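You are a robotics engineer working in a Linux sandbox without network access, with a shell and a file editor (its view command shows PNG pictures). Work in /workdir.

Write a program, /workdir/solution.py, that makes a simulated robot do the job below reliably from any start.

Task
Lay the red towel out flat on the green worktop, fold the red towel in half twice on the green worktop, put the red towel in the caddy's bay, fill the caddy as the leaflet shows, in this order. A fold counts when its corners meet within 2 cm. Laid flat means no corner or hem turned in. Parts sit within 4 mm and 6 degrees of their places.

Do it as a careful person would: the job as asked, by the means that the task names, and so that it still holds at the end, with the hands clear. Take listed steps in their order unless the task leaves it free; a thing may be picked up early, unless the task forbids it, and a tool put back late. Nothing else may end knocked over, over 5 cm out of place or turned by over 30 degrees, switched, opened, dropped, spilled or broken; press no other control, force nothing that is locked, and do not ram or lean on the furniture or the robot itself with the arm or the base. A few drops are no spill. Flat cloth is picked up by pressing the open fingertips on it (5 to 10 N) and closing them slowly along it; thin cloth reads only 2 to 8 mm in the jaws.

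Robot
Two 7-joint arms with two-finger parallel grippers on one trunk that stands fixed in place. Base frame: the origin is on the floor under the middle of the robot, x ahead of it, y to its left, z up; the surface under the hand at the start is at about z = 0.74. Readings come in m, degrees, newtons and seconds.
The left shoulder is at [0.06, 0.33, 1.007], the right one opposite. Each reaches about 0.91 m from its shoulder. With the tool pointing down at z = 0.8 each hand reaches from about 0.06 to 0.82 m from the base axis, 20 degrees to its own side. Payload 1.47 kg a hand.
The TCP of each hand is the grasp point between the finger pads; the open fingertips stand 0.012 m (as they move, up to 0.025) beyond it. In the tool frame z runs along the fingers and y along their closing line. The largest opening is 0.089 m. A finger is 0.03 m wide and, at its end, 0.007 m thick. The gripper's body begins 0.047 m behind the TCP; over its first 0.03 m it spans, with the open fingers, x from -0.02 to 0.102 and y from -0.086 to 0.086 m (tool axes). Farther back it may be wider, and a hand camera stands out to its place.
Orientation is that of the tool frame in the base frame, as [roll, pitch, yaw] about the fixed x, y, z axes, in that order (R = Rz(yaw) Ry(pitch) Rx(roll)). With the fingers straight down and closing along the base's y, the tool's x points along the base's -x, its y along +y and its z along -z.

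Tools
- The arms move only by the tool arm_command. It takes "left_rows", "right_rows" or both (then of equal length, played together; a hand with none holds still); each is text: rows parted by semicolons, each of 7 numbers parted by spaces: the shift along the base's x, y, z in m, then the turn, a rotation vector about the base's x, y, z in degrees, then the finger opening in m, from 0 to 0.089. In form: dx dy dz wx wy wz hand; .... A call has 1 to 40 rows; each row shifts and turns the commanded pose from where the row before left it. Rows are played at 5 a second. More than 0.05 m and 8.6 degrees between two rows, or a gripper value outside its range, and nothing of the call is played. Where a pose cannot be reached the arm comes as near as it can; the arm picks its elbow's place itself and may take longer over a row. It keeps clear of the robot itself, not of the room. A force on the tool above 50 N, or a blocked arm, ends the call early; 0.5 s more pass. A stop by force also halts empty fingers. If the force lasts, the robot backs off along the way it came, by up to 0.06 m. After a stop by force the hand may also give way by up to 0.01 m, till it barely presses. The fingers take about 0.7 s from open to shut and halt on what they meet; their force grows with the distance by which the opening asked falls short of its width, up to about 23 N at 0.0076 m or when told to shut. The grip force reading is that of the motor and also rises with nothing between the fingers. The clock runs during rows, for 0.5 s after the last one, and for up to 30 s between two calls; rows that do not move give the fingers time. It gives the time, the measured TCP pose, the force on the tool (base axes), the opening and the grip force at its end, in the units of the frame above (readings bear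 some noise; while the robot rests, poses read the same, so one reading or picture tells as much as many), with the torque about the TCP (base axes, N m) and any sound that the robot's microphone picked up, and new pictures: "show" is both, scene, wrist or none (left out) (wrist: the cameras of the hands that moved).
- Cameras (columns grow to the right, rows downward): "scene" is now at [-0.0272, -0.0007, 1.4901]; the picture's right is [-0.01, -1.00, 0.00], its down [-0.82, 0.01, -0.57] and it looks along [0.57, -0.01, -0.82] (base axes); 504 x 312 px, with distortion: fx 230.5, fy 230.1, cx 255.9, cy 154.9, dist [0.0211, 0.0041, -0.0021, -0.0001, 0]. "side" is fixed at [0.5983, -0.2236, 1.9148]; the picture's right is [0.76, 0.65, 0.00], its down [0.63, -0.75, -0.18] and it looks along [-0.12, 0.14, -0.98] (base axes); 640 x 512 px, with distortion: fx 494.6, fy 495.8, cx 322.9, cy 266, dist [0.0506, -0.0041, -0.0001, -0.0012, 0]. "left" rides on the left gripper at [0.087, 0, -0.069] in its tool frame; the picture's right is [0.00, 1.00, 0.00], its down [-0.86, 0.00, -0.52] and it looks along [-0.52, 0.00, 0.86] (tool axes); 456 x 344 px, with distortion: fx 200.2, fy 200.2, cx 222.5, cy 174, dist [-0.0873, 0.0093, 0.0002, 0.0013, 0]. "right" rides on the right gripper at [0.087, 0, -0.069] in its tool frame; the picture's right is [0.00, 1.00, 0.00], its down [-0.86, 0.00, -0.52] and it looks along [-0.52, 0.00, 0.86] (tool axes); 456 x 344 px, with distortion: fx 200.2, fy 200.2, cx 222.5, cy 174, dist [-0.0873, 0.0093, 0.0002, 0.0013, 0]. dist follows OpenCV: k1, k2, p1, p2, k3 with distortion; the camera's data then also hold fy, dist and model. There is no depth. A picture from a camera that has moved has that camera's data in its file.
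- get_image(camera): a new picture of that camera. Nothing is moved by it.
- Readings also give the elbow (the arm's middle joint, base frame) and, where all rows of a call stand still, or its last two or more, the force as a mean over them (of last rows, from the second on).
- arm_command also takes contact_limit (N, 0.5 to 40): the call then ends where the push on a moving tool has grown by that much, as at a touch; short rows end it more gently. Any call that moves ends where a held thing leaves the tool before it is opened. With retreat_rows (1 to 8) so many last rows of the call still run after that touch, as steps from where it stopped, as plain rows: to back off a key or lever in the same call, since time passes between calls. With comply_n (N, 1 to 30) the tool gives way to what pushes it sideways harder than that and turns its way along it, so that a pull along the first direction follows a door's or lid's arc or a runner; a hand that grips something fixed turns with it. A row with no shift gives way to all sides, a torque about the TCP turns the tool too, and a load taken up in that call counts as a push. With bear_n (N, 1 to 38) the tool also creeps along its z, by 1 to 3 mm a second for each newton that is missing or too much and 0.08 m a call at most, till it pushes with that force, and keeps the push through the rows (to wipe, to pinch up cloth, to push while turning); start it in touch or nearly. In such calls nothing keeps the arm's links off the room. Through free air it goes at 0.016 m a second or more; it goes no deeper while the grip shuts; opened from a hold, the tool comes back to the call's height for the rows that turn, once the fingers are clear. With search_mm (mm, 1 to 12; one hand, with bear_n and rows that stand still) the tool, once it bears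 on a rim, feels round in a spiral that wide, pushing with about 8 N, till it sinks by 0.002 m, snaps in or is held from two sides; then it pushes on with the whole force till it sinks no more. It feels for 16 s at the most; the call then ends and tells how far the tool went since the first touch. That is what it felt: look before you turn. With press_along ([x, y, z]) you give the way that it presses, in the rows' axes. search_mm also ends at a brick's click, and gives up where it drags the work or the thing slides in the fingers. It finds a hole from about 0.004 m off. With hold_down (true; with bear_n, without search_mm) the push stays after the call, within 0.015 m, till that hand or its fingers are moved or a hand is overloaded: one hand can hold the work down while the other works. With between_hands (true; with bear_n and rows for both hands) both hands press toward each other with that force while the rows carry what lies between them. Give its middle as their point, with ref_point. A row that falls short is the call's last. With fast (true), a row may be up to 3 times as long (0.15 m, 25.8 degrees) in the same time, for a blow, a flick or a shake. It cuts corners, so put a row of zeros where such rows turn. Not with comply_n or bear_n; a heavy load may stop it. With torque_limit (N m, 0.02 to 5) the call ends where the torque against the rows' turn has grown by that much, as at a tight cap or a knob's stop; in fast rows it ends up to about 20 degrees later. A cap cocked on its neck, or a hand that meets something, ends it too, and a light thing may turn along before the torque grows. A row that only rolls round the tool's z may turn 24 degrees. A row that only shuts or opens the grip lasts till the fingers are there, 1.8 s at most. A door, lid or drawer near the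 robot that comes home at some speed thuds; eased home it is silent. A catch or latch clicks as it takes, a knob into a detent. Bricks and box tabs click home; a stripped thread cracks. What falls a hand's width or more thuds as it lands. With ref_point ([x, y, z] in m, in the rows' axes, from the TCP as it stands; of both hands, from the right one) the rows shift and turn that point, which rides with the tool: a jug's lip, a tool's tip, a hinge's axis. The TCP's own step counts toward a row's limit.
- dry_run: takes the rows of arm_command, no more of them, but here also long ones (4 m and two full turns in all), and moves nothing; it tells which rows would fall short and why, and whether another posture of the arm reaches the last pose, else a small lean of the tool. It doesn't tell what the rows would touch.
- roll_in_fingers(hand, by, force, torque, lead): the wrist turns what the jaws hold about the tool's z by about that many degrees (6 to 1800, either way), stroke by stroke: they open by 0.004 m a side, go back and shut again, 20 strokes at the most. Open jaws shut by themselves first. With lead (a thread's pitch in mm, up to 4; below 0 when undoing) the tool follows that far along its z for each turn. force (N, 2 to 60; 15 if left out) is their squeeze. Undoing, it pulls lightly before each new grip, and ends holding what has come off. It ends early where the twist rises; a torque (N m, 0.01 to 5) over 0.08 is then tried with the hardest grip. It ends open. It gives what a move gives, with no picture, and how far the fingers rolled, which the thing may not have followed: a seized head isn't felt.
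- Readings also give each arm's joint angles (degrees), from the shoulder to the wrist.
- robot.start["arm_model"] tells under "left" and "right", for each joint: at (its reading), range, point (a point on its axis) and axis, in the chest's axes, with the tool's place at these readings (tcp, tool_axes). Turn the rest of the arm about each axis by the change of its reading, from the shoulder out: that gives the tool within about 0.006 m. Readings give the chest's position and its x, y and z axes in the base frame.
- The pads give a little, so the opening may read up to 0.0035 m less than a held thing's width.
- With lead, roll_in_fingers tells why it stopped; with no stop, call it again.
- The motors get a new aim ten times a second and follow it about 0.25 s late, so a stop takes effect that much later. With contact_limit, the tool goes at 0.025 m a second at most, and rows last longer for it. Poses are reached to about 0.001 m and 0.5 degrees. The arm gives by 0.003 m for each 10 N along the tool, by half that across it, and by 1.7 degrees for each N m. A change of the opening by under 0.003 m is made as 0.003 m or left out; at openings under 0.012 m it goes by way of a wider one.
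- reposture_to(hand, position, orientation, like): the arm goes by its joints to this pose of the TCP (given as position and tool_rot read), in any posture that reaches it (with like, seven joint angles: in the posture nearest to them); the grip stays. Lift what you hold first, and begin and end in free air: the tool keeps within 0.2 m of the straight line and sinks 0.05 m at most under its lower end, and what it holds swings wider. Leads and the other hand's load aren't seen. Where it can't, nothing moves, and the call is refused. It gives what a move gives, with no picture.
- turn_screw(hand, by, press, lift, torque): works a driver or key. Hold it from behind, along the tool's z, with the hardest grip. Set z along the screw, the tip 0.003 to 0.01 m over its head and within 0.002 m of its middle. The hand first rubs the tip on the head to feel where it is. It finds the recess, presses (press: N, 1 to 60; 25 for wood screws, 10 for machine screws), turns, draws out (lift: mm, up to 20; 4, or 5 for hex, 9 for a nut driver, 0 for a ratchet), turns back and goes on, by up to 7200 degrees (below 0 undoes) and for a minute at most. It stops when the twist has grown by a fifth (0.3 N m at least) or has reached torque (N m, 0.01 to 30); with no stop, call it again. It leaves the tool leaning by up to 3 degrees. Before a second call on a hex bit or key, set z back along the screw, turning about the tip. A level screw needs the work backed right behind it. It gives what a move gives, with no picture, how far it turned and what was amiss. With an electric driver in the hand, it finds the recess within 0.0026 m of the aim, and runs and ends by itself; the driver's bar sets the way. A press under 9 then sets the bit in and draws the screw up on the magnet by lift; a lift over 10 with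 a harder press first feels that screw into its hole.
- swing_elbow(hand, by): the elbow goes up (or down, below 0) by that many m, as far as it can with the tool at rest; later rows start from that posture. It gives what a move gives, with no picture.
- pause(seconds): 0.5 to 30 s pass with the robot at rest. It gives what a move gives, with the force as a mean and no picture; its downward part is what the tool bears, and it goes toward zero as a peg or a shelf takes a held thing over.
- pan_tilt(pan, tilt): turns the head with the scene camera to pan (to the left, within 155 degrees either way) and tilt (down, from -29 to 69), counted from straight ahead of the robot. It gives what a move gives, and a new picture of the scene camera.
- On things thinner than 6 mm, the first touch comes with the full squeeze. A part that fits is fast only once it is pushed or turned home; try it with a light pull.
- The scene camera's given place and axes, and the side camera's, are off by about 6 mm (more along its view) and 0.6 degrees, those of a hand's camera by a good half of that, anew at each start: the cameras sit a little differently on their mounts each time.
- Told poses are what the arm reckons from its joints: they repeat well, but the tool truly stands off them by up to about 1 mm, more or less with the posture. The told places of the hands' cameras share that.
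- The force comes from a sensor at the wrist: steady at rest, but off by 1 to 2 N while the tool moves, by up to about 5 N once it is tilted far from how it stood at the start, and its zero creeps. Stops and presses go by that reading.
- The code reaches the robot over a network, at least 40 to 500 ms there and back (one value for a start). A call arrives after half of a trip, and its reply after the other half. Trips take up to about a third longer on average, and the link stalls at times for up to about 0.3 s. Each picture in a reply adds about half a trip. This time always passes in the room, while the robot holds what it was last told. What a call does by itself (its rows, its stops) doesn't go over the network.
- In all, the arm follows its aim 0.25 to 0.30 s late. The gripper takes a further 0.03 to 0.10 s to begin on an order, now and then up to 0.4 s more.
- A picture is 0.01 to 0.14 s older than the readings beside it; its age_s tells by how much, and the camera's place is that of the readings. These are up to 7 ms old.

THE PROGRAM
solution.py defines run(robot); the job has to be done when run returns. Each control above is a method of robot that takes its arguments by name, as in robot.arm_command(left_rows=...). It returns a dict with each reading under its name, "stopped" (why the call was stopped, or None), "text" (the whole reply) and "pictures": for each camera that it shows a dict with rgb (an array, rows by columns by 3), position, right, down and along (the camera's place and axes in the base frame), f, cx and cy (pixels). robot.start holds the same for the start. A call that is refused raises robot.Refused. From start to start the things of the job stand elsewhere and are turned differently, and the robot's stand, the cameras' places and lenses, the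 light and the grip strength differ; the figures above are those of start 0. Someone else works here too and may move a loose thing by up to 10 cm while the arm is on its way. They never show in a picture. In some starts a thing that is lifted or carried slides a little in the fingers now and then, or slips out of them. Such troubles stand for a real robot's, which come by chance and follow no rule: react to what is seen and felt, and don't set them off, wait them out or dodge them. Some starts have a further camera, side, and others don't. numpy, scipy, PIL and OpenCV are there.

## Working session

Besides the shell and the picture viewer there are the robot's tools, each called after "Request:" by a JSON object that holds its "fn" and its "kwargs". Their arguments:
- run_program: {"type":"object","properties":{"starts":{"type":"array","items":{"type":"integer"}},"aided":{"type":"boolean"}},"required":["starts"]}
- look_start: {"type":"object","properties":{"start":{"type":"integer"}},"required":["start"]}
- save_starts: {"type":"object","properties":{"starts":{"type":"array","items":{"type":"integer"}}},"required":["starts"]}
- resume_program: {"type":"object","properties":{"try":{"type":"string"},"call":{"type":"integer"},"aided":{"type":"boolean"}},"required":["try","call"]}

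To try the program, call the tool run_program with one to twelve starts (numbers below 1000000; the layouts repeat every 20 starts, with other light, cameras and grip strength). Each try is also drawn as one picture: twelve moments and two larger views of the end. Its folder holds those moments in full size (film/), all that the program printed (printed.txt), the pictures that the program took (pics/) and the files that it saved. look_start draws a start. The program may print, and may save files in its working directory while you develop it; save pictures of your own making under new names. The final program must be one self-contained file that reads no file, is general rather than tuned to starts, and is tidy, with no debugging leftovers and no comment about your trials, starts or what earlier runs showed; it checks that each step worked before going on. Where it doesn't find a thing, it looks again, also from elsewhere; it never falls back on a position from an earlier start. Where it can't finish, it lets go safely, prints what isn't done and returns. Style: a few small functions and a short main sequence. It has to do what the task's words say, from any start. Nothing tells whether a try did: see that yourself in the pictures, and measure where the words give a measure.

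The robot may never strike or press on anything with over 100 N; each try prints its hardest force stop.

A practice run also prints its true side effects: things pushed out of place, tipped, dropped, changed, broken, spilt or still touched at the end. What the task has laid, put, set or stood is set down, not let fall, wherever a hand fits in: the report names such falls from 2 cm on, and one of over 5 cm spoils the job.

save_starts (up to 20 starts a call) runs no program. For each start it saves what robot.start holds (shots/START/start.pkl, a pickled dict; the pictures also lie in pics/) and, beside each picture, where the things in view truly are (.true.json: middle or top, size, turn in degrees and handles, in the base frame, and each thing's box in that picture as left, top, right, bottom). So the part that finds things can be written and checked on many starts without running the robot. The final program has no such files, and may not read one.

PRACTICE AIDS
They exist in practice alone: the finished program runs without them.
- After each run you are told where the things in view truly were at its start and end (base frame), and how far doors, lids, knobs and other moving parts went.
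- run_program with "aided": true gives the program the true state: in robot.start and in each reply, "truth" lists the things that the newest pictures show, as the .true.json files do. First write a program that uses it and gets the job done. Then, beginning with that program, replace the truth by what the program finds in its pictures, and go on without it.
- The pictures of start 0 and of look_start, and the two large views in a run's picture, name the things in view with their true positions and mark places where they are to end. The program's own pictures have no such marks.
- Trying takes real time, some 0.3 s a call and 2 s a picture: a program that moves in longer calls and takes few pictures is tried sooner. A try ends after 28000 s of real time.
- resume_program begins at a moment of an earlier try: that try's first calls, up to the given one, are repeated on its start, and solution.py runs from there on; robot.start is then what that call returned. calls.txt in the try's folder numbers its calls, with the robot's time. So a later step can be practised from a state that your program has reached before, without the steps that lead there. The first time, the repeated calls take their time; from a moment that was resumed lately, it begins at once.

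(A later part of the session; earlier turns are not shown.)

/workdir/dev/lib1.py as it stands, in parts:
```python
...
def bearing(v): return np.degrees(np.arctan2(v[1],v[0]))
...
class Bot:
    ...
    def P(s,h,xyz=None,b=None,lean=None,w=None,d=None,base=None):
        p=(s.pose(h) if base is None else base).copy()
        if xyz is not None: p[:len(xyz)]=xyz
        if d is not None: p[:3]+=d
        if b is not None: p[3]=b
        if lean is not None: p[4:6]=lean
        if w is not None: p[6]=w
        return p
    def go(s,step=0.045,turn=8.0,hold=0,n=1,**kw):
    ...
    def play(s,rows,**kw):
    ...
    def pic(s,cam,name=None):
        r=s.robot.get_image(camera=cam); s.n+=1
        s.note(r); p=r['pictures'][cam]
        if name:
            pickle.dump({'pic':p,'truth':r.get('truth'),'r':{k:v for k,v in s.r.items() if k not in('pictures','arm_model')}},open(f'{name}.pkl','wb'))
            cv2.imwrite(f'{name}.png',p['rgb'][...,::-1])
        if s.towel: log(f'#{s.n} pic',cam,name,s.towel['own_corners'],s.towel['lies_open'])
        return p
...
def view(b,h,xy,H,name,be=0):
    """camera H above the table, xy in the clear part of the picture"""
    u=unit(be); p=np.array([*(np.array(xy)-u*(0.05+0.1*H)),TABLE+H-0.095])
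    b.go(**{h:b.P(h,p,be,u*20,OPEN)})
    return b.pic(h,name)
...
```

View /workdir/view/a.png

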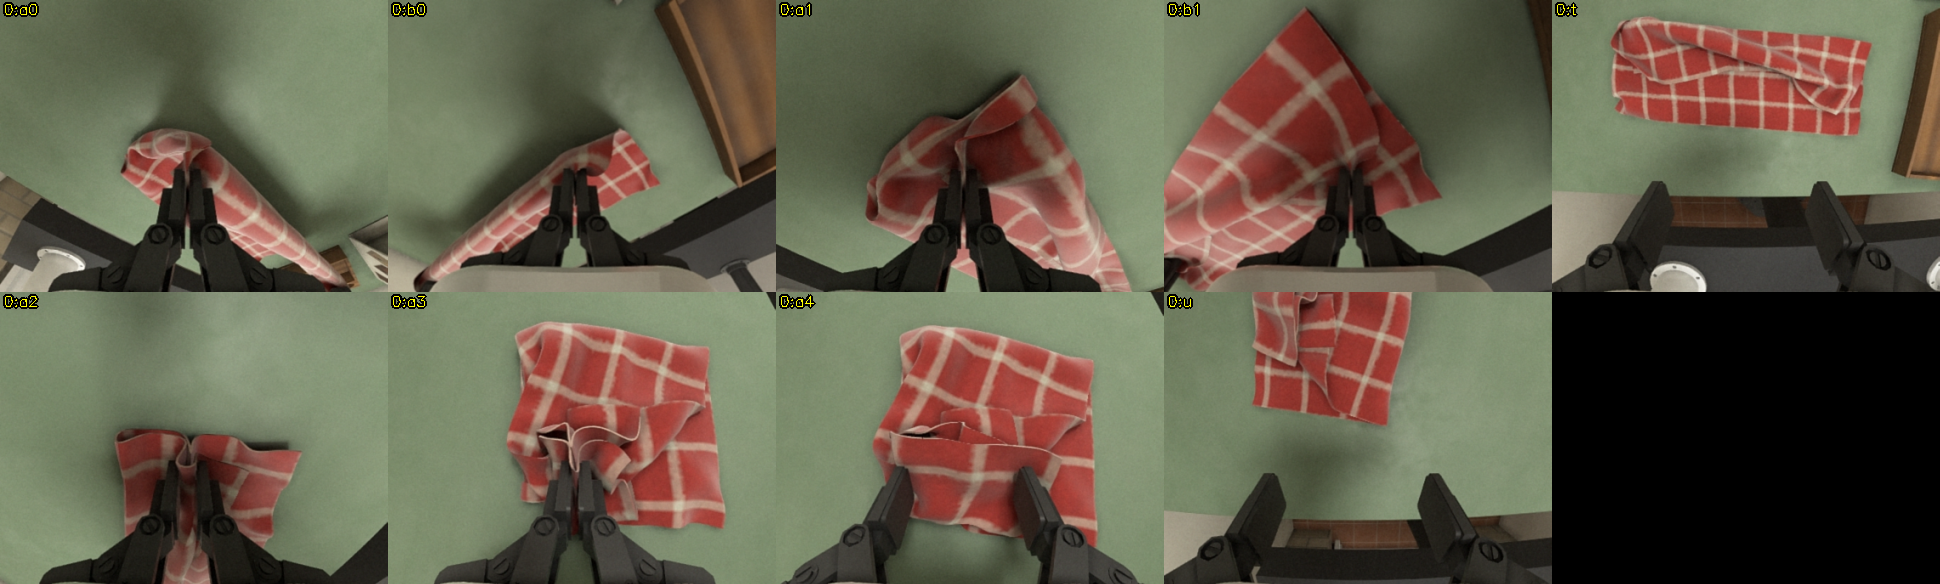

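```bash
cd /workdir && cat dev/lib1.py
```

```text
import numpy as np, cv2, time, pickle, json
from scipy.spatial.transform import Rotation as Rot
np.set_printoptions(precision=3, suppress=True, linewidth=200)
OPEN=0.089
HANDS=('left','right')
SHOULDER={'left':np.array([0.06,0.33,1.007]),'right':np.array([0.06,-0.33,1.007])}
def log(*a):
    with open('log.txt','a') as f: print(*a,file=f)
def unit(a): return np.array([np.cos(np.radians(a)),np.sin(np.radians(a))])
def bearing(v): return np.degrees(np.arctan2(v[1],v[0]))
def wrap(a,m=360.): return (a+m/2)%m-m/2
def attitude(p):
    return Rot.from_rotvec([p[5],-p[4],0],degrees=True)*Rot.from_euler('xz',[180,p[3]],degrees=True)
class Bot:
    def __init__(s,robot):
        s.robot=robot; s.r=robot.start; s.n=0; s.towel=None
        s.grip={h:(0.0 if s.r[h+'_finger_force']>8 else min(OPEN,s.r[h+'_grip_width'])) for h in HANDS}
        s.note(s.r)
    def note(s,r):
        for t in r.get('truth') or []:
            if t['name']=='red towel': s.towel=t
            s.__dict__.setdefault('things',{})[t['name']]=t
    def pose(s,h):
        R=Rot.from_euler('xyz',s.r[h+'_tool_rot'],degrees=True); z=R.apply([0,0,1])
        lean=z[:2]/max(1e-9,np.hypot(*z[:2]))*np.degrees(np.arccos(np.clip(-z[2],-1,1)))
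        b=bearing((Rot.from_rotvec([-lean[1],lean[0],0],degrees=True)*R).apply([1,0,0]))
        p=np.array(s.r[h+'_position'])
        guess=bearing(p-SHOULDER[h])+s.r[h+'_joint angles'][6]*(1 if h=='left' else -1)
        return np.array([*p,guess+wrap(b-guess),*lean,s.grip[h]])
    def P(s,h,xyz=None,b=None,lean=None,w=None,d=None,base=None):
        p=(s.pose(h) if base is None else base).copy()
        if xyz is not None: p[:len(xyz)]=xyz
        if d is not None: p[:3]+=d
        if b is not None: p[3]=b
        if lean is not None: p[4:6]=lean
        if w is not None: p[6]=w
        return p
    def go(s,step=0.045,turn=8.0,hold=0,n=1,**kw):
        paths={h:np.vstack([s.pose(h),kw.pop(h)]) for h in HANDS if h in kw}
        rows={h:[] for h in paths}
        for i in range(len(next(iter(paths.values())))-1):
            N=n
            for p in paths.values():
                d=p[i+1]-p[i]
                N=max(N,int(np.ceil(np.linalg.norm(d[:3])/step-1e-6)),int(np.ceil((abs(d[3])+np.hypot(*d[4:6]))/turn)))
            for h,p in paths.items():
                q=np.linspace(p[i],p[i+1],N+1)
                rows[h]+=[[*(b[:3]-a[:3]),*(attitude(b)*attitude(a).inv()).as_rotvec(degrees=True),b[6]] for a,b in zip(q,q[1:])]
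        for h in rows: rows[h]+=[[0]*6+[rows[h][-1][6]]]*hold
        return s.play(rows,**kw)
    def play(s,rows,**kw):
        N=len(next(iter(rows.values())))
        for a in range(0,N,40):
            t=time.time(); t0=s.r['time_s']
            s.r=s.robot.arm_command(**{h+'_rows':';'.join(' '.join(f'{v:.5f}' for v in r) for r in rr[a:a+40]) for h,rr in rows.items()},**kw)
            s.n+=1
            for h in rows: s.grip[h]=rows[h][a:a+40][-1][6]
            short=[l[:110] for l in s.r['text'].split('\n') if 'out of reach' in l or 'sound' in l or 'clear of' in l]
            log(f"#{s.n} t={s.r['time_s']:.1f} ({s.r['time_s']-t0:.1f}/{time.time()-t:.0f}s) r{N}",*[f"{h[0].upper()} {s.pose(h)[:3]} {s.pose(h)[3:6].round().astype(int)} F{s.r[h+'_force']} w{s.r[h+'_grip_width']} j{np.round(s.r[h+'_joint angles']).astype(int)}" for h in rows],(s.r['stopped'] or '')[:70],*short)
            if s.r['stopped']: break
        return s.r
    def pic(s,cam,name=None):
        r=s.robot.get_image(camera=cam); s.n+=1
        s.note(r); p=r['pictures'][cam]
        if name:
            pickle.dump({'pic':p,'truth':r.get('truth'),'r':{k:v for k,v in s.r.items() if k not in('pictures','arm_model')}},open(f'{name}.pkl','wb'))
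            cv2.imwrite(f'{name}.png',p['rgb'][...,::-1])
        if s.towel: log(f'#{s.n} pic',cam,name,s.towel['own_corners'],s.towel['lies_open'])
        return p
def pinch(b,spots,w0=0.05,force=7,dw=0.007,z0=0.785):
    """spots: hand -> (xy, bearing)"""
    b.go(**{h:[b.P(h,[*p,z0+0.06],be,(0,0),w0),b.P(h,[*p,z0],be,(0,0),w0)] for h,(p,be) in spots.items()})
    b.go(**{h:b.P(h,[*p,0.768]) for h,(p,be) in spots.items()},step=0.01)
    ws=list(np.arange(w0-dw,0.0125,-dw))
    b.play({h:[[0]*6+[w] for w in [w0,w0]+ws+[0,0]] for h in spots},bear_n=force)
TABLE=0.74
def project(p,X):
    X=np.asarray(X,float)-p['position']; d=np.maximum(X@p['along'],1e-6)
    x,y=X@p['right']/d,X@p['down']/d; k1,k2,p1,p2,k3=p['dist']; r2=np.minimum(x*x+y*y,4)
    k=1+r2*(k1+r2*(k2+r2*k3))
    return np.stack([p['f']*(x*k+2*p1*x*y+p2*(r2+2*x*x))+p['cx'],p['fy']*(y*k+p1*(r2+2*y*y)+2*p2*x*y)+p['cy']],-1)
def plan(p,lo,hi,z=TABLE,res=0.001,rows=None):
    X,Y=np.meshgrid(np.arange(lo[0],hi[0],res),np.arange(lo[1],hi[1],res),indexing='ij')
    uv=project(p,np.stack([X,Y,X*0+z],-1)).astype(np.float32)
    h,w=p['rgb'].shape[:2]
    ok=(uv[...,0]>1)&(uv[...,0]<w-2)&(uv[...,1]>1)&(uv[...,1]<(rows or h)-2)
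    return cv2.remap(p['rgb'],uv[...,0],uv[...,1],cv2.INTER_CUBIC),ok,np.stack([X,Y],-1)
def redness(im):
    f=cv2.GaussianBlur(im.astype(np.float32),(0,0),0.8)
    return (f[...,0]-f[...,1])/(f[...,0]+f[...,1]+10)
def inward(p,c,r=0.04):
    im,ok,XY=plan(p,c[:2]-0.06,c[:2]+0.06,c[2])
    m=(redness(im)>0.03)&ok&(np.linalg.norm(XY-c[:2],axis=-1)<r)
    v=XY[m].mean(0)-c[:2]
    return v/np.linalg.norm(v)
def reach_lean(h,xyz,L=0.635):
    v=np.array(xyz)-SHOULDER[h]; r=np.hypot(*v[:2])
    for t in range(0,61):
        s,c=np.sin(np.radians(t)),np.cos(np.radians(t))
        if np.hypot(r-0.247*s-0.076*c,v[2]+0.247*c-0.076*s)<L: break
    return v[:2]/r*t
def at(b,h,xyz,be=None,w=None,base=None):
    return b.P(h,xyz,be,reach_lean(h,xyz),w,base=base)
def view(b,h,xy,H,name,be=0):
    """camera H above the table, xy in the clear part of the picture"""
    u=unit(be); p=np.array([*(np.array(xy)-u*(0.05+0.1*H)),TABLE+H-0.095])
    b.go(**{h:b.P(h,p,be,u*20,OPEN)})
    return b.pic(h,name)
def pinch2(b,spots,w0=0.04,force=7,dw=0.007,z0=0.79):
    """spots: hand -> (corner xy, inward unit, bearing, inset of the outer finger); the inner finger stays put"""
    mid={h:np.array(c[:2])+v*(s0+w0/2) for h,(c,v,be,s0) in spots.items()}
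    b.go(**{h:[b.P(h,[*mid[h],z0+0.05],spots[h][2],(0,0),w0),b.P(h,[*mid[h],z0],spots[h][2],(0,0),w0),b.P(h,[*mid[h],0.7675],spots[h][2],(0,0),w0)] for h in spots})
    ws=[w0,w0]+list(np.arange(w0-dw,0.0125,-dw))+[0,0]; dd=-np.diff([w0]+ws)/2
    b.play({h:[[*(spots[h][1]*d),0,0,0,0,w] for w,d in zip(ws,dd)] for h in spots},bear_n=force)
def release(b,outs,w1=0.045,z=0.7675):
    """outs: hand -> outward unit"""
    b.go(**{h:b.P(h,[*b.pose(h)[:2],z]) for h in outs},step=0.01)
    ws=[0.013]+list(np.arange(0.02,w1+0.004,0.008)); dd=np.diff([0]+ws)/2
    b.play({h:[[*(outs[h]*d),0,0,0,0,w] for w,d in zip(ws,dd)]+[[0,0,0,0,0,0,ws[-1]],[0,0,.02,0,0,0,ws[-1]],[0,0,.04,0,0,0,ws[-1]]] for h in outs})
def start_no():
    import os,re
    return int(re.findall(r'start(\d+)',os.getcwd())[-1])
def settle(b,h,xyz):
    R=attitude([0,0,0,0,20,0]); az=bearing(np.array(xyz)-SHOULDER[h])*(-1 if h=='left' else 1)
    b.r=b.robot.reposture_to(hand=h,position=list(xyz),orientation=list(R.as_euler('xyz',degrees=True)),like=[az,-30,0,135,0,60,az]); b.n+=1
    log('#',b.n,'reposture',b.r['time_s'],b.r[h+'_joint angles'])
def grab(b,h,mid,be,w0,shift=(0,0),force=7,dw=0.007):
    b.go(**{h:[b.P(h,[*mid,0.83],be,(0,0),w0),b.P(h,[*mid,0.785],be,(0,0),w0),b.P(h,[*mid,0.7675],be,(0,0),w0)]})
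    ws=[w0,w0]+list(np.arange(w0-dw,0.0125,-dw))+[0,0]; dd=-np.diff([w0]+ws)/w0
    b.play({h:[[*(np.array(shift)*d),0,0,0,0,w] for w,d in zip(ws,dd)]},bear_n=force)
def ungrab(b,h,w1,shift=(0,0),force=3):
    ws=[0,0,0.013]+list(np.arange(0.02,w1+0.004,0.007)); dd=np.diff([0]+ws)/w1
    b.play({h:[[*(np.array(shift)*d),0,0,0,0,w] for w,d in zip(ws,dd)]},bear_n=force)
def grab2(b,S,force=7,dw=0.007):
    """S: hand -> (anchor xy where the inner finger stays, outward closing dir deg, beta, w0)"""
    b.go(**{h:[b.P(h,[*(a+unit(o)*w0/2),z],be,(0,0),w0) for z in (0.83,0.785,0.7675)] for h,(a,o,be,w0) in S.items()})
    n=int(np.ceil((max(s[3] for s in S.values())-0.014)/dw)); rows={}
    for h,(a,o,be,w0) in S.items():
        ws=[w0]+list(np.linspace(w0,0.014,n+1))+[0,0]; dd=np.diff([w0]+ws)/2
        rows[h]=[[*(unit(o)*d),0,0,0,0,w] for w,d in zip(ws,dd)]
    b.play(rows,bear_n=force)
def arc(p,q,H,n=8):
    t=np.linspace(0,np.pi,n+1)[1:]
    P=p+np.outer((1-np.cos(t))/2,q-p); P[:,2]+=H*np.sin(t); return P
def ungrab2(b,O,w1=0.055,force=3):
    """O: hand -> outward dir deg"""
    ws=[0,0,0.013]+list(np.linspace(0.02,w1,6)); dd=np.diff([0]+ws)/2
    b.play({h:[[*(unit(o)*d),0,0,0,0,w] for w,d in zip(ws,dd)] for h,o in O.items()},bear_n=force)
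```

```bash
cd /workdir && cat dev/e4.py && echo ------- && cat dev/e8.py && ls runs dev view | head -100
```

```text
def choose(h,c,v,later=()):
    """camera bearing across the closing line v, far from the wrist's limit now and after the later turns"""
    az=bearing(c[:2]-SHOULDER[h][:2]); best=None
    for sg in (90,-90):
        be=az+wrap(bearing(v)+sg-az)
        cost=max([abs(be-az)]+[abs(be+wrap(t-bearing(v))-az) for t in later])
        if best is None or cost<best[0]: best=(cost,be)
    return best[1]
def run(robot):
    b=Bot(robot); T=b.things
    tx,ty,_=T['green worktop']['top']; c=np.array(b.towel['centre']); k=np.array(T['barbecue caddy']['centre'])
    L,R='left','right'; front=tx-0.28; y0=k[1]+0.15+0.06
    b.go(left=[b.P(L),b.P(L,[c[0]-0.08,c[1],1.0],0,(20,0))],right=[b.P(R,[*b.pose(R)[:2],1.1]),b.P(R,[0.4,-0.25,1.1],0,(20,0))])
    p=b.pic(L,'t0')
    own=np.array(b.towel['own_corners']); out=np.array(b.towel['corners'])
    sc=[np.linalg.norm(out-o,axis=1).min()+(o[2]-0.741) for o in own]
    i=int(np.argmin(sc)); A=own[i]; v=inward(p,A)
    be=choose(L,A,v,[-90])
    pinch2(b,{L:(A,v,be,0.012)})
    b.pic(L,'g0')
    off=be-bearing(v)                       # bearing of the camera less that of the inward line
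    def beL(inw): return -20+wrap(inw+off+20)
    x=max(front+0.16,0.42)
    b.go(left=[b.P(L,d=[0,0,0.1]),at(b,L,[x+0.05,0.3,1.27],beL(-90)),at(b,L,[x,y0+0.0,1.25],beL(-90))],hold=2)
    b.go(left=[at(b,L,[x,y0+0.14,1.17]),at(b,L,[x,y0+0.46,0.95])],step=0.03)
    b.pic('scene','s0')
    C=np.array(b.towel['own_corners'])[(i+2)%4]
    p=view(b,R,C[:2],0.25,'t1')
    C=np.array(b.towel['own_corners'])[(i+2)%4]; v=inward(p,C)
    be=choose(R,C,v,[90])
    pinch2(b,{R:(C,v,be,0.012)}); offR=be-bearing(v)
    b.pic(R,'g1')
    def beR(inw): return 30+wrap(inw+offR-30)
    x0=max(front,0.28); x1=x0+0.33; ya,yb=y0+0.02+0.41,y0+0.02
    b.go(left=[at(b,L,[x,y0+0.46,1.0]),at(b,L,[x0,ya,1.04])],right=[b.P(R,d=[0,0.02,0.1]),at(b,R,[x0,yb,1.04],beR(90))],hold=2)
    b.pic('scene','s1')
    b.go(left=[at(b,L,[x0+0.1,ya,0.96]),at(b,L,[x1,ya,0.78])],right=[at(b,R,[x0+0.1,yb,0.96]),at(b,R,[x1,yb,0.78])],step=0.03)
    release(b,{R:unit(-90)})
    p=view(b,R,[x1-0.15,yb+0.1],0.32,'t2')
    own=np.array(b.towel['own_corners'])
    D=own[3-i]; v=inward(p,D)
    be=choose(R,D,v,[45,135])
    pinch2(b,{R:(D,v,be,0.012)}); offR=be-bearing(v)
    b.pic(R,'g2')
    ya,yb=y0+0.03+0.335,y0+0.03
    b.go(left=[b.P(L,d=[0,0,0.1]),at(b,L,[x1+0.05,ya,1.1],beL(-45))],right=[b.P(R,d=[0,0,0.1]),at(b,R,[x1+0.05,yb,1.1],beR(45))],hold=2)
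    b.pic('scene','s2')
    x2=x0+0.05
    b.go(left=[at(b,L,[x1-0.03,ya,1.0]),at(b,L,[x2,ya,0.78])],right=[at(b,R,[x1-0.03,yb,1.0]),at(b,R,[x2,yb,0.78])],step=0.03)
    release(b,{L:unit(135),R:unit(-135)})
    b.go(right=b.P(R,[0.4,-0.25,1.05],0,(20,0)),left=b.P(L,d=[0,0,0.1]))
    view(b,L,[x2+0.13,(ya+yb)/2],0.38,'t3')
-------
def run(robot):
    b=Bot(robot); L,R='left','right'
    b.pic(L); own=np.array(b.towel['own_corners'])[:,:2]
    nr,fr,fl,nl=own
    w0=0.05; s=0.012+w0; d=s*0.707
    b.go(left=b.P(L,[0.36,0.33,0.95],45,(0,0)),right=b.P(R,[0.36,-0.02,0.95],-45,(0,0)))
    grab2(b,{L:(nl+[d,-d],135,45,w0),R:(nr+[d,d],-135,-45,w0)})
    yl,yr=0.19+0.215-d,0.19-0.215+d; X=0.40
    def both(path,**k): b.go(left=[b.P(L,[x,yl,z]) for x,z in path],right=[b.P(R,[x,yr,z]) for x,z in path],**k)
    both([(0.38,0.9),(0.36,1.04)],hold=3)
    both([(0.40,1.0),(X+0.10,0.94),(X+0.17,0.88)],step=0.025)
    b.pic(L,'a0'); b.pic(R,'b0'); own=np.array(b.towel['own_corners'])[:,:2]
    tl,tr=own[2]+[d,-d],own[1]+[d,d]
    b.go(left=[b.P(L,[tl[0]+0.07,tl[1],0.84]),b.P(L,[*tl,0.772])],right=[b.P(R,[tr[0]+0.07,tr[1],0.84]),b.P(R,[*tr,0.772])],step=0.02)
    b.pic(L,'a1'); b.pic(R,'b1')
    ungrab2(b,{L:135,R:-135})
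    b.go(left=[b.P(L,d=[0,0,0.1]),b.P(L,[0.35,0.2,0.95],0)],right=[b.P(R,d=[0,0,0.1]),b.P(R,[0.4,-0.25,1.05],0,(20,0))])
    view(b,L,[0.45,0.19],0.3,'t')
    own=np.array(b.towel['own_corners'])[:,:2]
    a=(own[0]+own[1])/2+[0.07,0.006]; e=(own[2]+own[3])/2+[0.07,-0.006]
    b.go(left=b.P(L,[*a,0.9],-90,(0,0)))
    grab(b,L,a,-90,0.06)
    b.pic(L,'a2')
    b.go(left=arc(b.pose(L),b.P(L,[*e,0.775],lean=(0,-45)),0.17,10),step=0.03)
    b.pic(L,'a3')
    b.go(left=b.P(L,w=0.07),n=3)
    b.pic(L,'a4')
    b.go(left=[b.P(L,d=[0,0.03,0.05]),b.P(L,[0.4,0.3,0.95],0,(0,0))])
    view(b,L,[0.45,0.3],0.22,'u')
dev:
crop.py
e1.py
e2.py
e3.py
e4.py
e5.py
e6.py
e7.py
e8.py
lg.sh
lib0.py
lib1.py
mont.py

runs:
002_start8
003_start0
004_start0
004_start20
005_start0
005_start1
005_start10
005_start4
005_start7
005_start8
006_start0
006_start1
006_start10
006_start4
006_start7
006_start8
007_start0
007_start100
007_start120
007_start140
007_start160
007_start180
007_start20
007_start200
007_start220
007_start40
007_start60
007_start80
008_start0
009_start0
010_start0

view:
a.png
b.png
scenes0.png
scenes1.png
```

View /workdir/start0/pics/000_side.png

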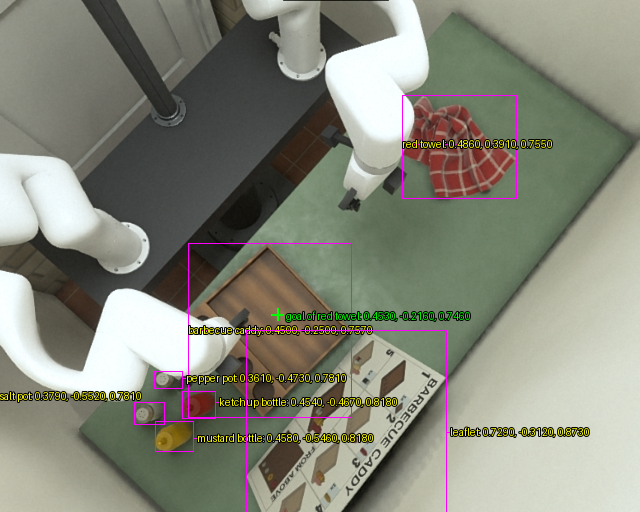

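```bash
cd /workdir && cat shots/0/*.true.json | head -c 5000; ls shots/0 shots/0/pics; ls runs/010_start0 runs/010_start0/*; cat dev/mont.py; cat dev/lg.sh
```

```text
shots/0:
pics
start.pkl

shots/0/pics:
000_left.json
000_left.png
000_left.true.json
000_right.json
000_right.png
000_right.true.json
000_scene.json
000_scene.png
000_scene.true.json
000_side.json
000_side.png
000_side.true.json
runs/010_start0/a0.pkl
runs/010_start0/a0.png
runs/010_start0/a1.pkl
runs/010_start0/a1.png
runs/010_start0/a2.pkl
runs/010_start0/a2.png
runs/010_start0/a3.pkl
runs/010_start0/a3.png
runs/010_start0/a4.pkl
runs/010_start0/a4.png
runs/010_start0/b0.pkl
runs/010_start0/b0.png
runs/010_start0/b1.pkl
runs/010_start0/b1.png
runs/010_start0/calls.txt
runs/010_start0/film.png
runs/010_start0/log.txt
runs/010_start0/printed.txt
runs/010_start0/solution.py
runs/010_start0/t.pkl
runs/010_start0/t.png
runs/010_start0/u.pkl
runs/010_start0/u.png

runs/010_start0:
a0.pkl
a0.png
a1.pkl
a1.png
a2.pkl
a2.png
a3.pkl
a3.png
a4.pkl
a4.png
b0.pkl
b0.png
b1.pkl
b1.png
calls.txt
film
film.png
log.txt
pics
printed.txt
solution.py
t.pkl
t.png
u.pkl
u.png

runs/010_start0/film:
00_70s.png
01_75s.png
02_82s.png
03_82s.png
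04_89s.png
05_96s.png
06_101s.png
07_108s.png
08_114s.png
09_114s.png
10_122s.png
11_124s.png

runs/010_start0/pics:
043_left.json
043_left.png
044_left.json
044_left.png
052_left.json
052_left.png
053_right.json
053_right.png
056_left.json
056_left.png
057_right.json
057_right.png
062_left.json
062_left.png
068_left.json
068_left.png
070_left.json
070_left.png
073_left.json
073_left.png
077_left.json
077_left.png
import sys,cv2,numpy as np,os
# usage: mont.py out cols scale files...
out,cols,sc=sys.argv[1],int(sys.argv[2]),float(sys.argv[3])
ims=[]
for f in sys.argv[4:]:
    im=cv2.imread(f) if os.path.exists(f) else np.zeros((20,20,3),np.uint8); im=cv2.resize(im,None,fx=sc,fy=sc,interpolation=cv2.INTER_CUBIC if sc>1 else cv2.INTER_AREA)
    p=f.split('/'); lab=(p[1].split('start')[-1]+':' if len(p)>2 else '')+os.path.basename(f)[:-4]
    cv2.putText(im,lab,(3,14),0,0.5,(0,0,0),3); cv2.putText(im,lab,(3,14),0,0.5,(0,255,255),1); ims.append(im)
H=max(i.shape[0] for i in ims);W=max(i.shape[1] for i in ims)
ims=[cv2.copyMakeBorder(i,0,H-i.shape[0],0,W-i.shape[1],0) for i in ims]
while len(ims)%cols: ims.append(ims[0]*0)
cv2.imwrite('view/'+out+'.png',np.vstack([np.hstack(ims[i:i+cols]) for i in range(0,len(ims),cols)]))
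sed -E 's/ j\[[^]]*\]//g; s/ F\[[^]]*\]//g' "$@" | cut -c1-170cat: 'shots/0/*.true.json': No such file or directory
```

```bash
cd /workdir && python3 -c "
import json
for t in json.load(open('shots/0/pics/000_side.true.json')): print(t)
" | cut -c1-900; sh dev/lg.sh runs/010_start0/log.txt | tail -50
```

```text
time_s
things
#1 pic left None [[0.296, -0.036, 0.741], [0.582, -0.05, 0.741], [0.586, 0.383, 0.741], [0.303, 0.358, 0.742]] 0.96
#2 t=73.4 (3.3/3s) r9 L [0.36  0.331 0.95 ] [45  0  0] w0.0889 R [ 0.361 -0.02   0.95 ] [-45   0   0] w0.0436 
#3 t=75.3 (1.9/3s) r5 L [0.329 0.332 0.767] [45  0  0] w0.0504 R [ 0.321 -0.01   0.767] [-45   0   0] w0.0495 
#4 t=78.8 (3.5/16s) r10 L [0.348 0.314 0.766] [45  0  0] w0.004 R [0.339 0.008 0.766] [-45   0   0] w0.0024 
#5 t=81.8 (3.0/17s) r11 L [0.359 0.36  1.037] [45  0  0] w0.0024 R [0.359 0.019 1.038] [-45   0   0] w0.0024 
#6 t=85.2 (3.4/17s) r12 L [0.571 0.361 0.881] [45  0  0] w0.0024 R [0.57  0.02  0.881] [-45   0   0] w0.0024 
#7 pic left a0 [[0.569, 0.023, 0.839], [0.411, -0.009, 0.76], [0.483, 0.384, 0.741], [0.562, 0.371, 0.843]] 0.56
#8 pic right b0 [[0.569, 0.023, 0.839], [0.411, -0.009, 0.76], [0.483, 0.384, 0.741], [0.562, 0.371, 0.843]] 0.56
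#9 t=88.9 (3.7/15s) r9 L [0.526 0.341 0.772] [45  0  0] w0.0024 R [0.456 0.033 0.771] [-45   0   1] w0.0024 
#10 pic left a1 [[0.46, 0.032, 0.741], [0.406, -0.012, 0.76], [0.486, 0.388, 0.741], [0.516, 0.354, 0.742]] 0.51
#11 pic right b1 [[0.46, 0.032, 0.741], [0.406, -0.012, 0.76], [0.486, 0.388, 0.741], [0.516, 0.354, 0.742]] 0.51
#12 t=92.4 (3.5/15s) r9 L [0.507 0.36  0.77 ] [45  0  0] w0.0552 R [0.436 0.013 0.768] [-45   0   0] w0.0543 
#13 t=95.8 (3.4/9s) r12 L [0.349 0.2   0.949] [0 0 0] w0.0552 R [ 0.399 -0.249  1.05 ] [ 0 20  0] w0.0543 
#14 t=97.2 (1.4/2s) r3 L [0.37  0.19  0.945] [ 0 20  0] w0.0889 
#15 pic left t [[0.438, 0.035, 0.742], [0.394, -0.014, 0.747], [0.439, 0.414, 0.741], [0.497, 0.37, 0.743]] 0.52
#16 t=101.4 (4.2/4s) r14 L [0.486 0.016 0.9  ] [-90   0   0] w0.0889 
#17 t=103.0 (1.6/3s) r4 L [0.486 0.016 0.767] [-90   0   0] w0.0596 
#18 t=107.9 (4.9/20s) r10 L [0.487 0.015 0.768] [-90   1   0] w0.0099 
#19 pic left a2 [[0.445, 0.01, 0.743], [0.42, -0.013, 0.752], [0.434, 0.41, 0.741], [0.496, 0.366, 0.742]] 0.48
#20 t=113.3 (5.4/28s) r20 L [0.539 0.387 0.775] [-90   0 -45] w0.004 
#21 pic left a3 [[0.505, 0.361, 0.777], [0.49, 0.32, 0.764], [0.423, 0.411, 0.743], [0.501, 0.363, 0.742]] 0.23
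#22 t=116.8 (3.5/17s) r3 L [0.538 0.387 0.776] [-90   0 -45] w0.0695 
#23 pic left a4 [[0.477, 0.361, 0.778], [0.501, 0.318, 0.754], [0.438, 0.424, 0.744], [0.516, 0.369, 0.743]] 0.24
#24 t=121.9 (5.1/9s) r19 L [0.399 0.3   0.945] [ 1 -1  0] w0.0695 
#25 t=123.5 (1.6/2s) r3 L [0.379 0.299 0.865] [ 0 20  0] w0.0889 
#26 pic left u [[0.478, 0.361, 0.761], [0.5, 0.318, 0.753], [0.438, 0.424, 0.745], [0.516, 0.369, 0.743]] 0.24
```

```bash
cd /workdir && python3 dev/mont.py a 4 0.85 runs/010_start0/{a0,b0,a1,b1,t,a2,a3,a4,u}.png
```

```text
(no output)
```

View /workdir/view/a.png

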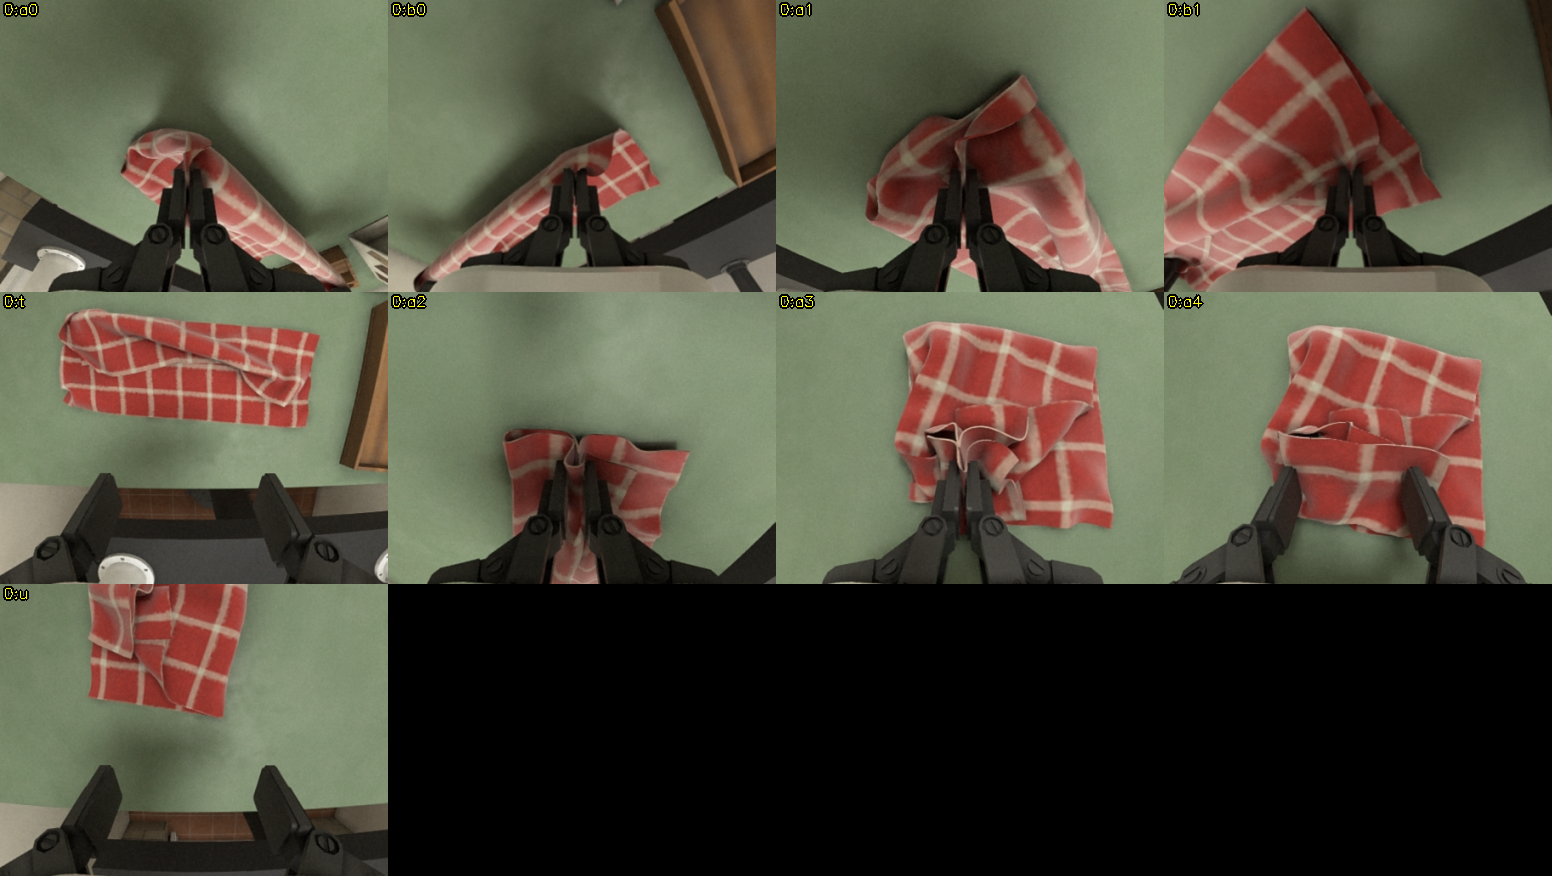

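```bash
cd /workdir
cat > dev/e9.py <<'E'
def grabs(b,S,w0,force=7,dw=0.007):
    """S: hand -> (mid xy, beta); symmetric closing"""
    b.go(**{h:[b.P(h,[*m,z],be,(0,0),w0) for z in (0.83,0.785,0.768)] for h,(m,be) in S.items()})
    ws=[w0,w0]+list(np.arange(w0-dw,0.0125,-dw))+[0,0]
    b.play({h:[[0,0,0.0002*(-1)**i,0,0,0,w] for i,w in enumerate(ws)] for h in S},bear_n=force)
def run(robot):
    b=Bot(robot); L,R='left','right'
    b.pic(L); own=np.array(b.towel['own_corners'])[:,:2]
    nr,fr,fl,nl=own
    mL,mR=(nl+fl)/2,(nr+fr)/2; u=(mL-mR)/np.linalg.norm(mL-mR); a=bearing(u)
    pL,pR=mL-u*0.016,mR+u*0.016
    b.go(left=b.P(L,[*pL,0.92],a-180,(0,0)),right=b.P(R,[*pR,0.92],a,(0,0)))
    grabs(b,{L:(pL,a-180),R:(pR,a)},0.055)
    b.pic(L,'a0'); b.pic(R,'b0')
    D=np.linalg.norm(pL-pR)+0.004; yr=0.0; yl=yr+D
    def both(path,**k): b.go(left=[b.P(L,[x,yl,z],-90) for x,z in path],right=[b.P(R,[x,yr,z],90) for x,z in path],**k)
    both([(0.43,0.85),(0.40,0.92)],hold=3,step=0.03)
    b.pic(L,'a1'); b.pic('scene','s1')
    both([(0.43,0.89),(0.60,0.785),(0.63,0.77)],step=0.025)
    b.pic(L,'a2'); b.pic(R,'b2')
    b.go(left=b.P(L,w=0.03,d=[0.015,0,0]),right=b.P(R,w=0.03,d=[0.015,0,0]),n=3,hold=1)
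    b.go(left=[b.P(L,d=[0.01,0,0.06]),b.P(L,[0.45,0.2,0.95],0)],right=[b.P(R,d=[0.01,0,0.06]),b.P(R,[0.4,-0.25,1.05],0,(20,0))])
    view(b,L,[0.55,0.2],0.3,'t')
    own=np.array(b.towel['own_corners'])[:,:2]
    eR,eL=(own[0]+own[1])/2,(own[2]+own[3])/2; u=(eL-eR)/np.linalg.norm(eL-eR); n=np.array([u[1],-u[0]])
    m=(eR+eL)/2+n*0.07; be=bearing(n)
    b.go(left=b.P(L,[*m,0.9],be,(0,0)))
    grabs(b,{L:(m,be)},0.065)
    b.pic(L,'c0')
    b.go(left=[b.P(L,[*m,0.88]),b.P(L,[0.5,0.18,0.99],0)],hold=3,step=0.03)
    b.pic(L,'c1'); b.pic('scene','s2')
    b.go(left=[b.P(L,[0.5,0.21,0.96]),b.P(L,[0.5,0.45,0.79]),b.P(L,[0.5,0.48,0.773])],step=0.025)
    b.pic(L,'c2')
    b.go(left=b.P(L,w=0.04,d=[0,0.02,0]),n=3,hold=1)
    b.go(left=[b.P(L,d=[0,0.01,0.06]),b.P(L,[0.42,0.38,0.92],0)])
    view(b,L,[0.5,0.38],0.22,'u')
E
cat dev/lib1.py dev/e9.py > solution.py
```

```text
(no output)
```

Request:
{"fn": "resume_program", "kwargs": {"try": "006_start0", "call": 31, "aided": true}}

```text
start 0: the program ran to its end; ended at 121 s after 29 calls; force stops 0; side effects: none; picture: runs/011_start0/film.png
truly, at the start (base frame, m): red towel middle [0.486, 0.391, 0.755], its own corners [[0.424, 0.437, 0.741], [0.395, 0.29, 0.742], [0.565, 0.272, 0.741], [0.647, 0.469, 0.741]], 37% lying open; green worktop top [0.56, 0.0, 0.74], turned 90.0 degrees; caddy's bay top [0.453, -0.216, 0.746], turned -96.0 degrees; barbecue caddy middle [0.45, -0.25, 0.757], turned -96.0 degrees; ketchup bottle middle [0.454, -0.467, 0.818], turned -83.0 degrees; mustard bottle middle [0.458, -0.546, 0.818], turned -80.0 degrees; salt pot middle [0.379, -0.552, 0.781], turned 153.0 degrees; pepper pot middle [0.361, -0.473, 0.781], turned -17.0 degrees; leaflet middle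 [0.729, -0.312, 0.873], turned -90.0 degrees
truly, at the end (base frame, m): red towel middle [0.515, 0.379, 0.75], its own corners [[0.417, 0.29, 0.741], [0.549, 0.242, 0.743], [0.545, 0.305, 0.741], [0.451, 0.311, 0.741]], 31% lying open; green worktop top [0.56, 0.0, 0.74], turned 90.0 degrees; caddy's bay top [0.453, -0.216, 0.746], turned -96.0 degrees; barbecue caddy middle [0.45, -0.25, 0.757], turned -96.0 degrees; ketchup bottle middle [0.454, -0.467, 0.818], turned -83.0 degrees; mustard bottle middle [0.458, -0.546, 0.818], turned -80.0 degrees; salt pot middle [0.379, -0.552, 0.781], turned 153.0 degrees; pepper pot middle [0.361, -0.473, 0.781], turned -17.0 degrees; leaflet middle [0.729, -0.312, 0.873], turned -90.0 degrees
```

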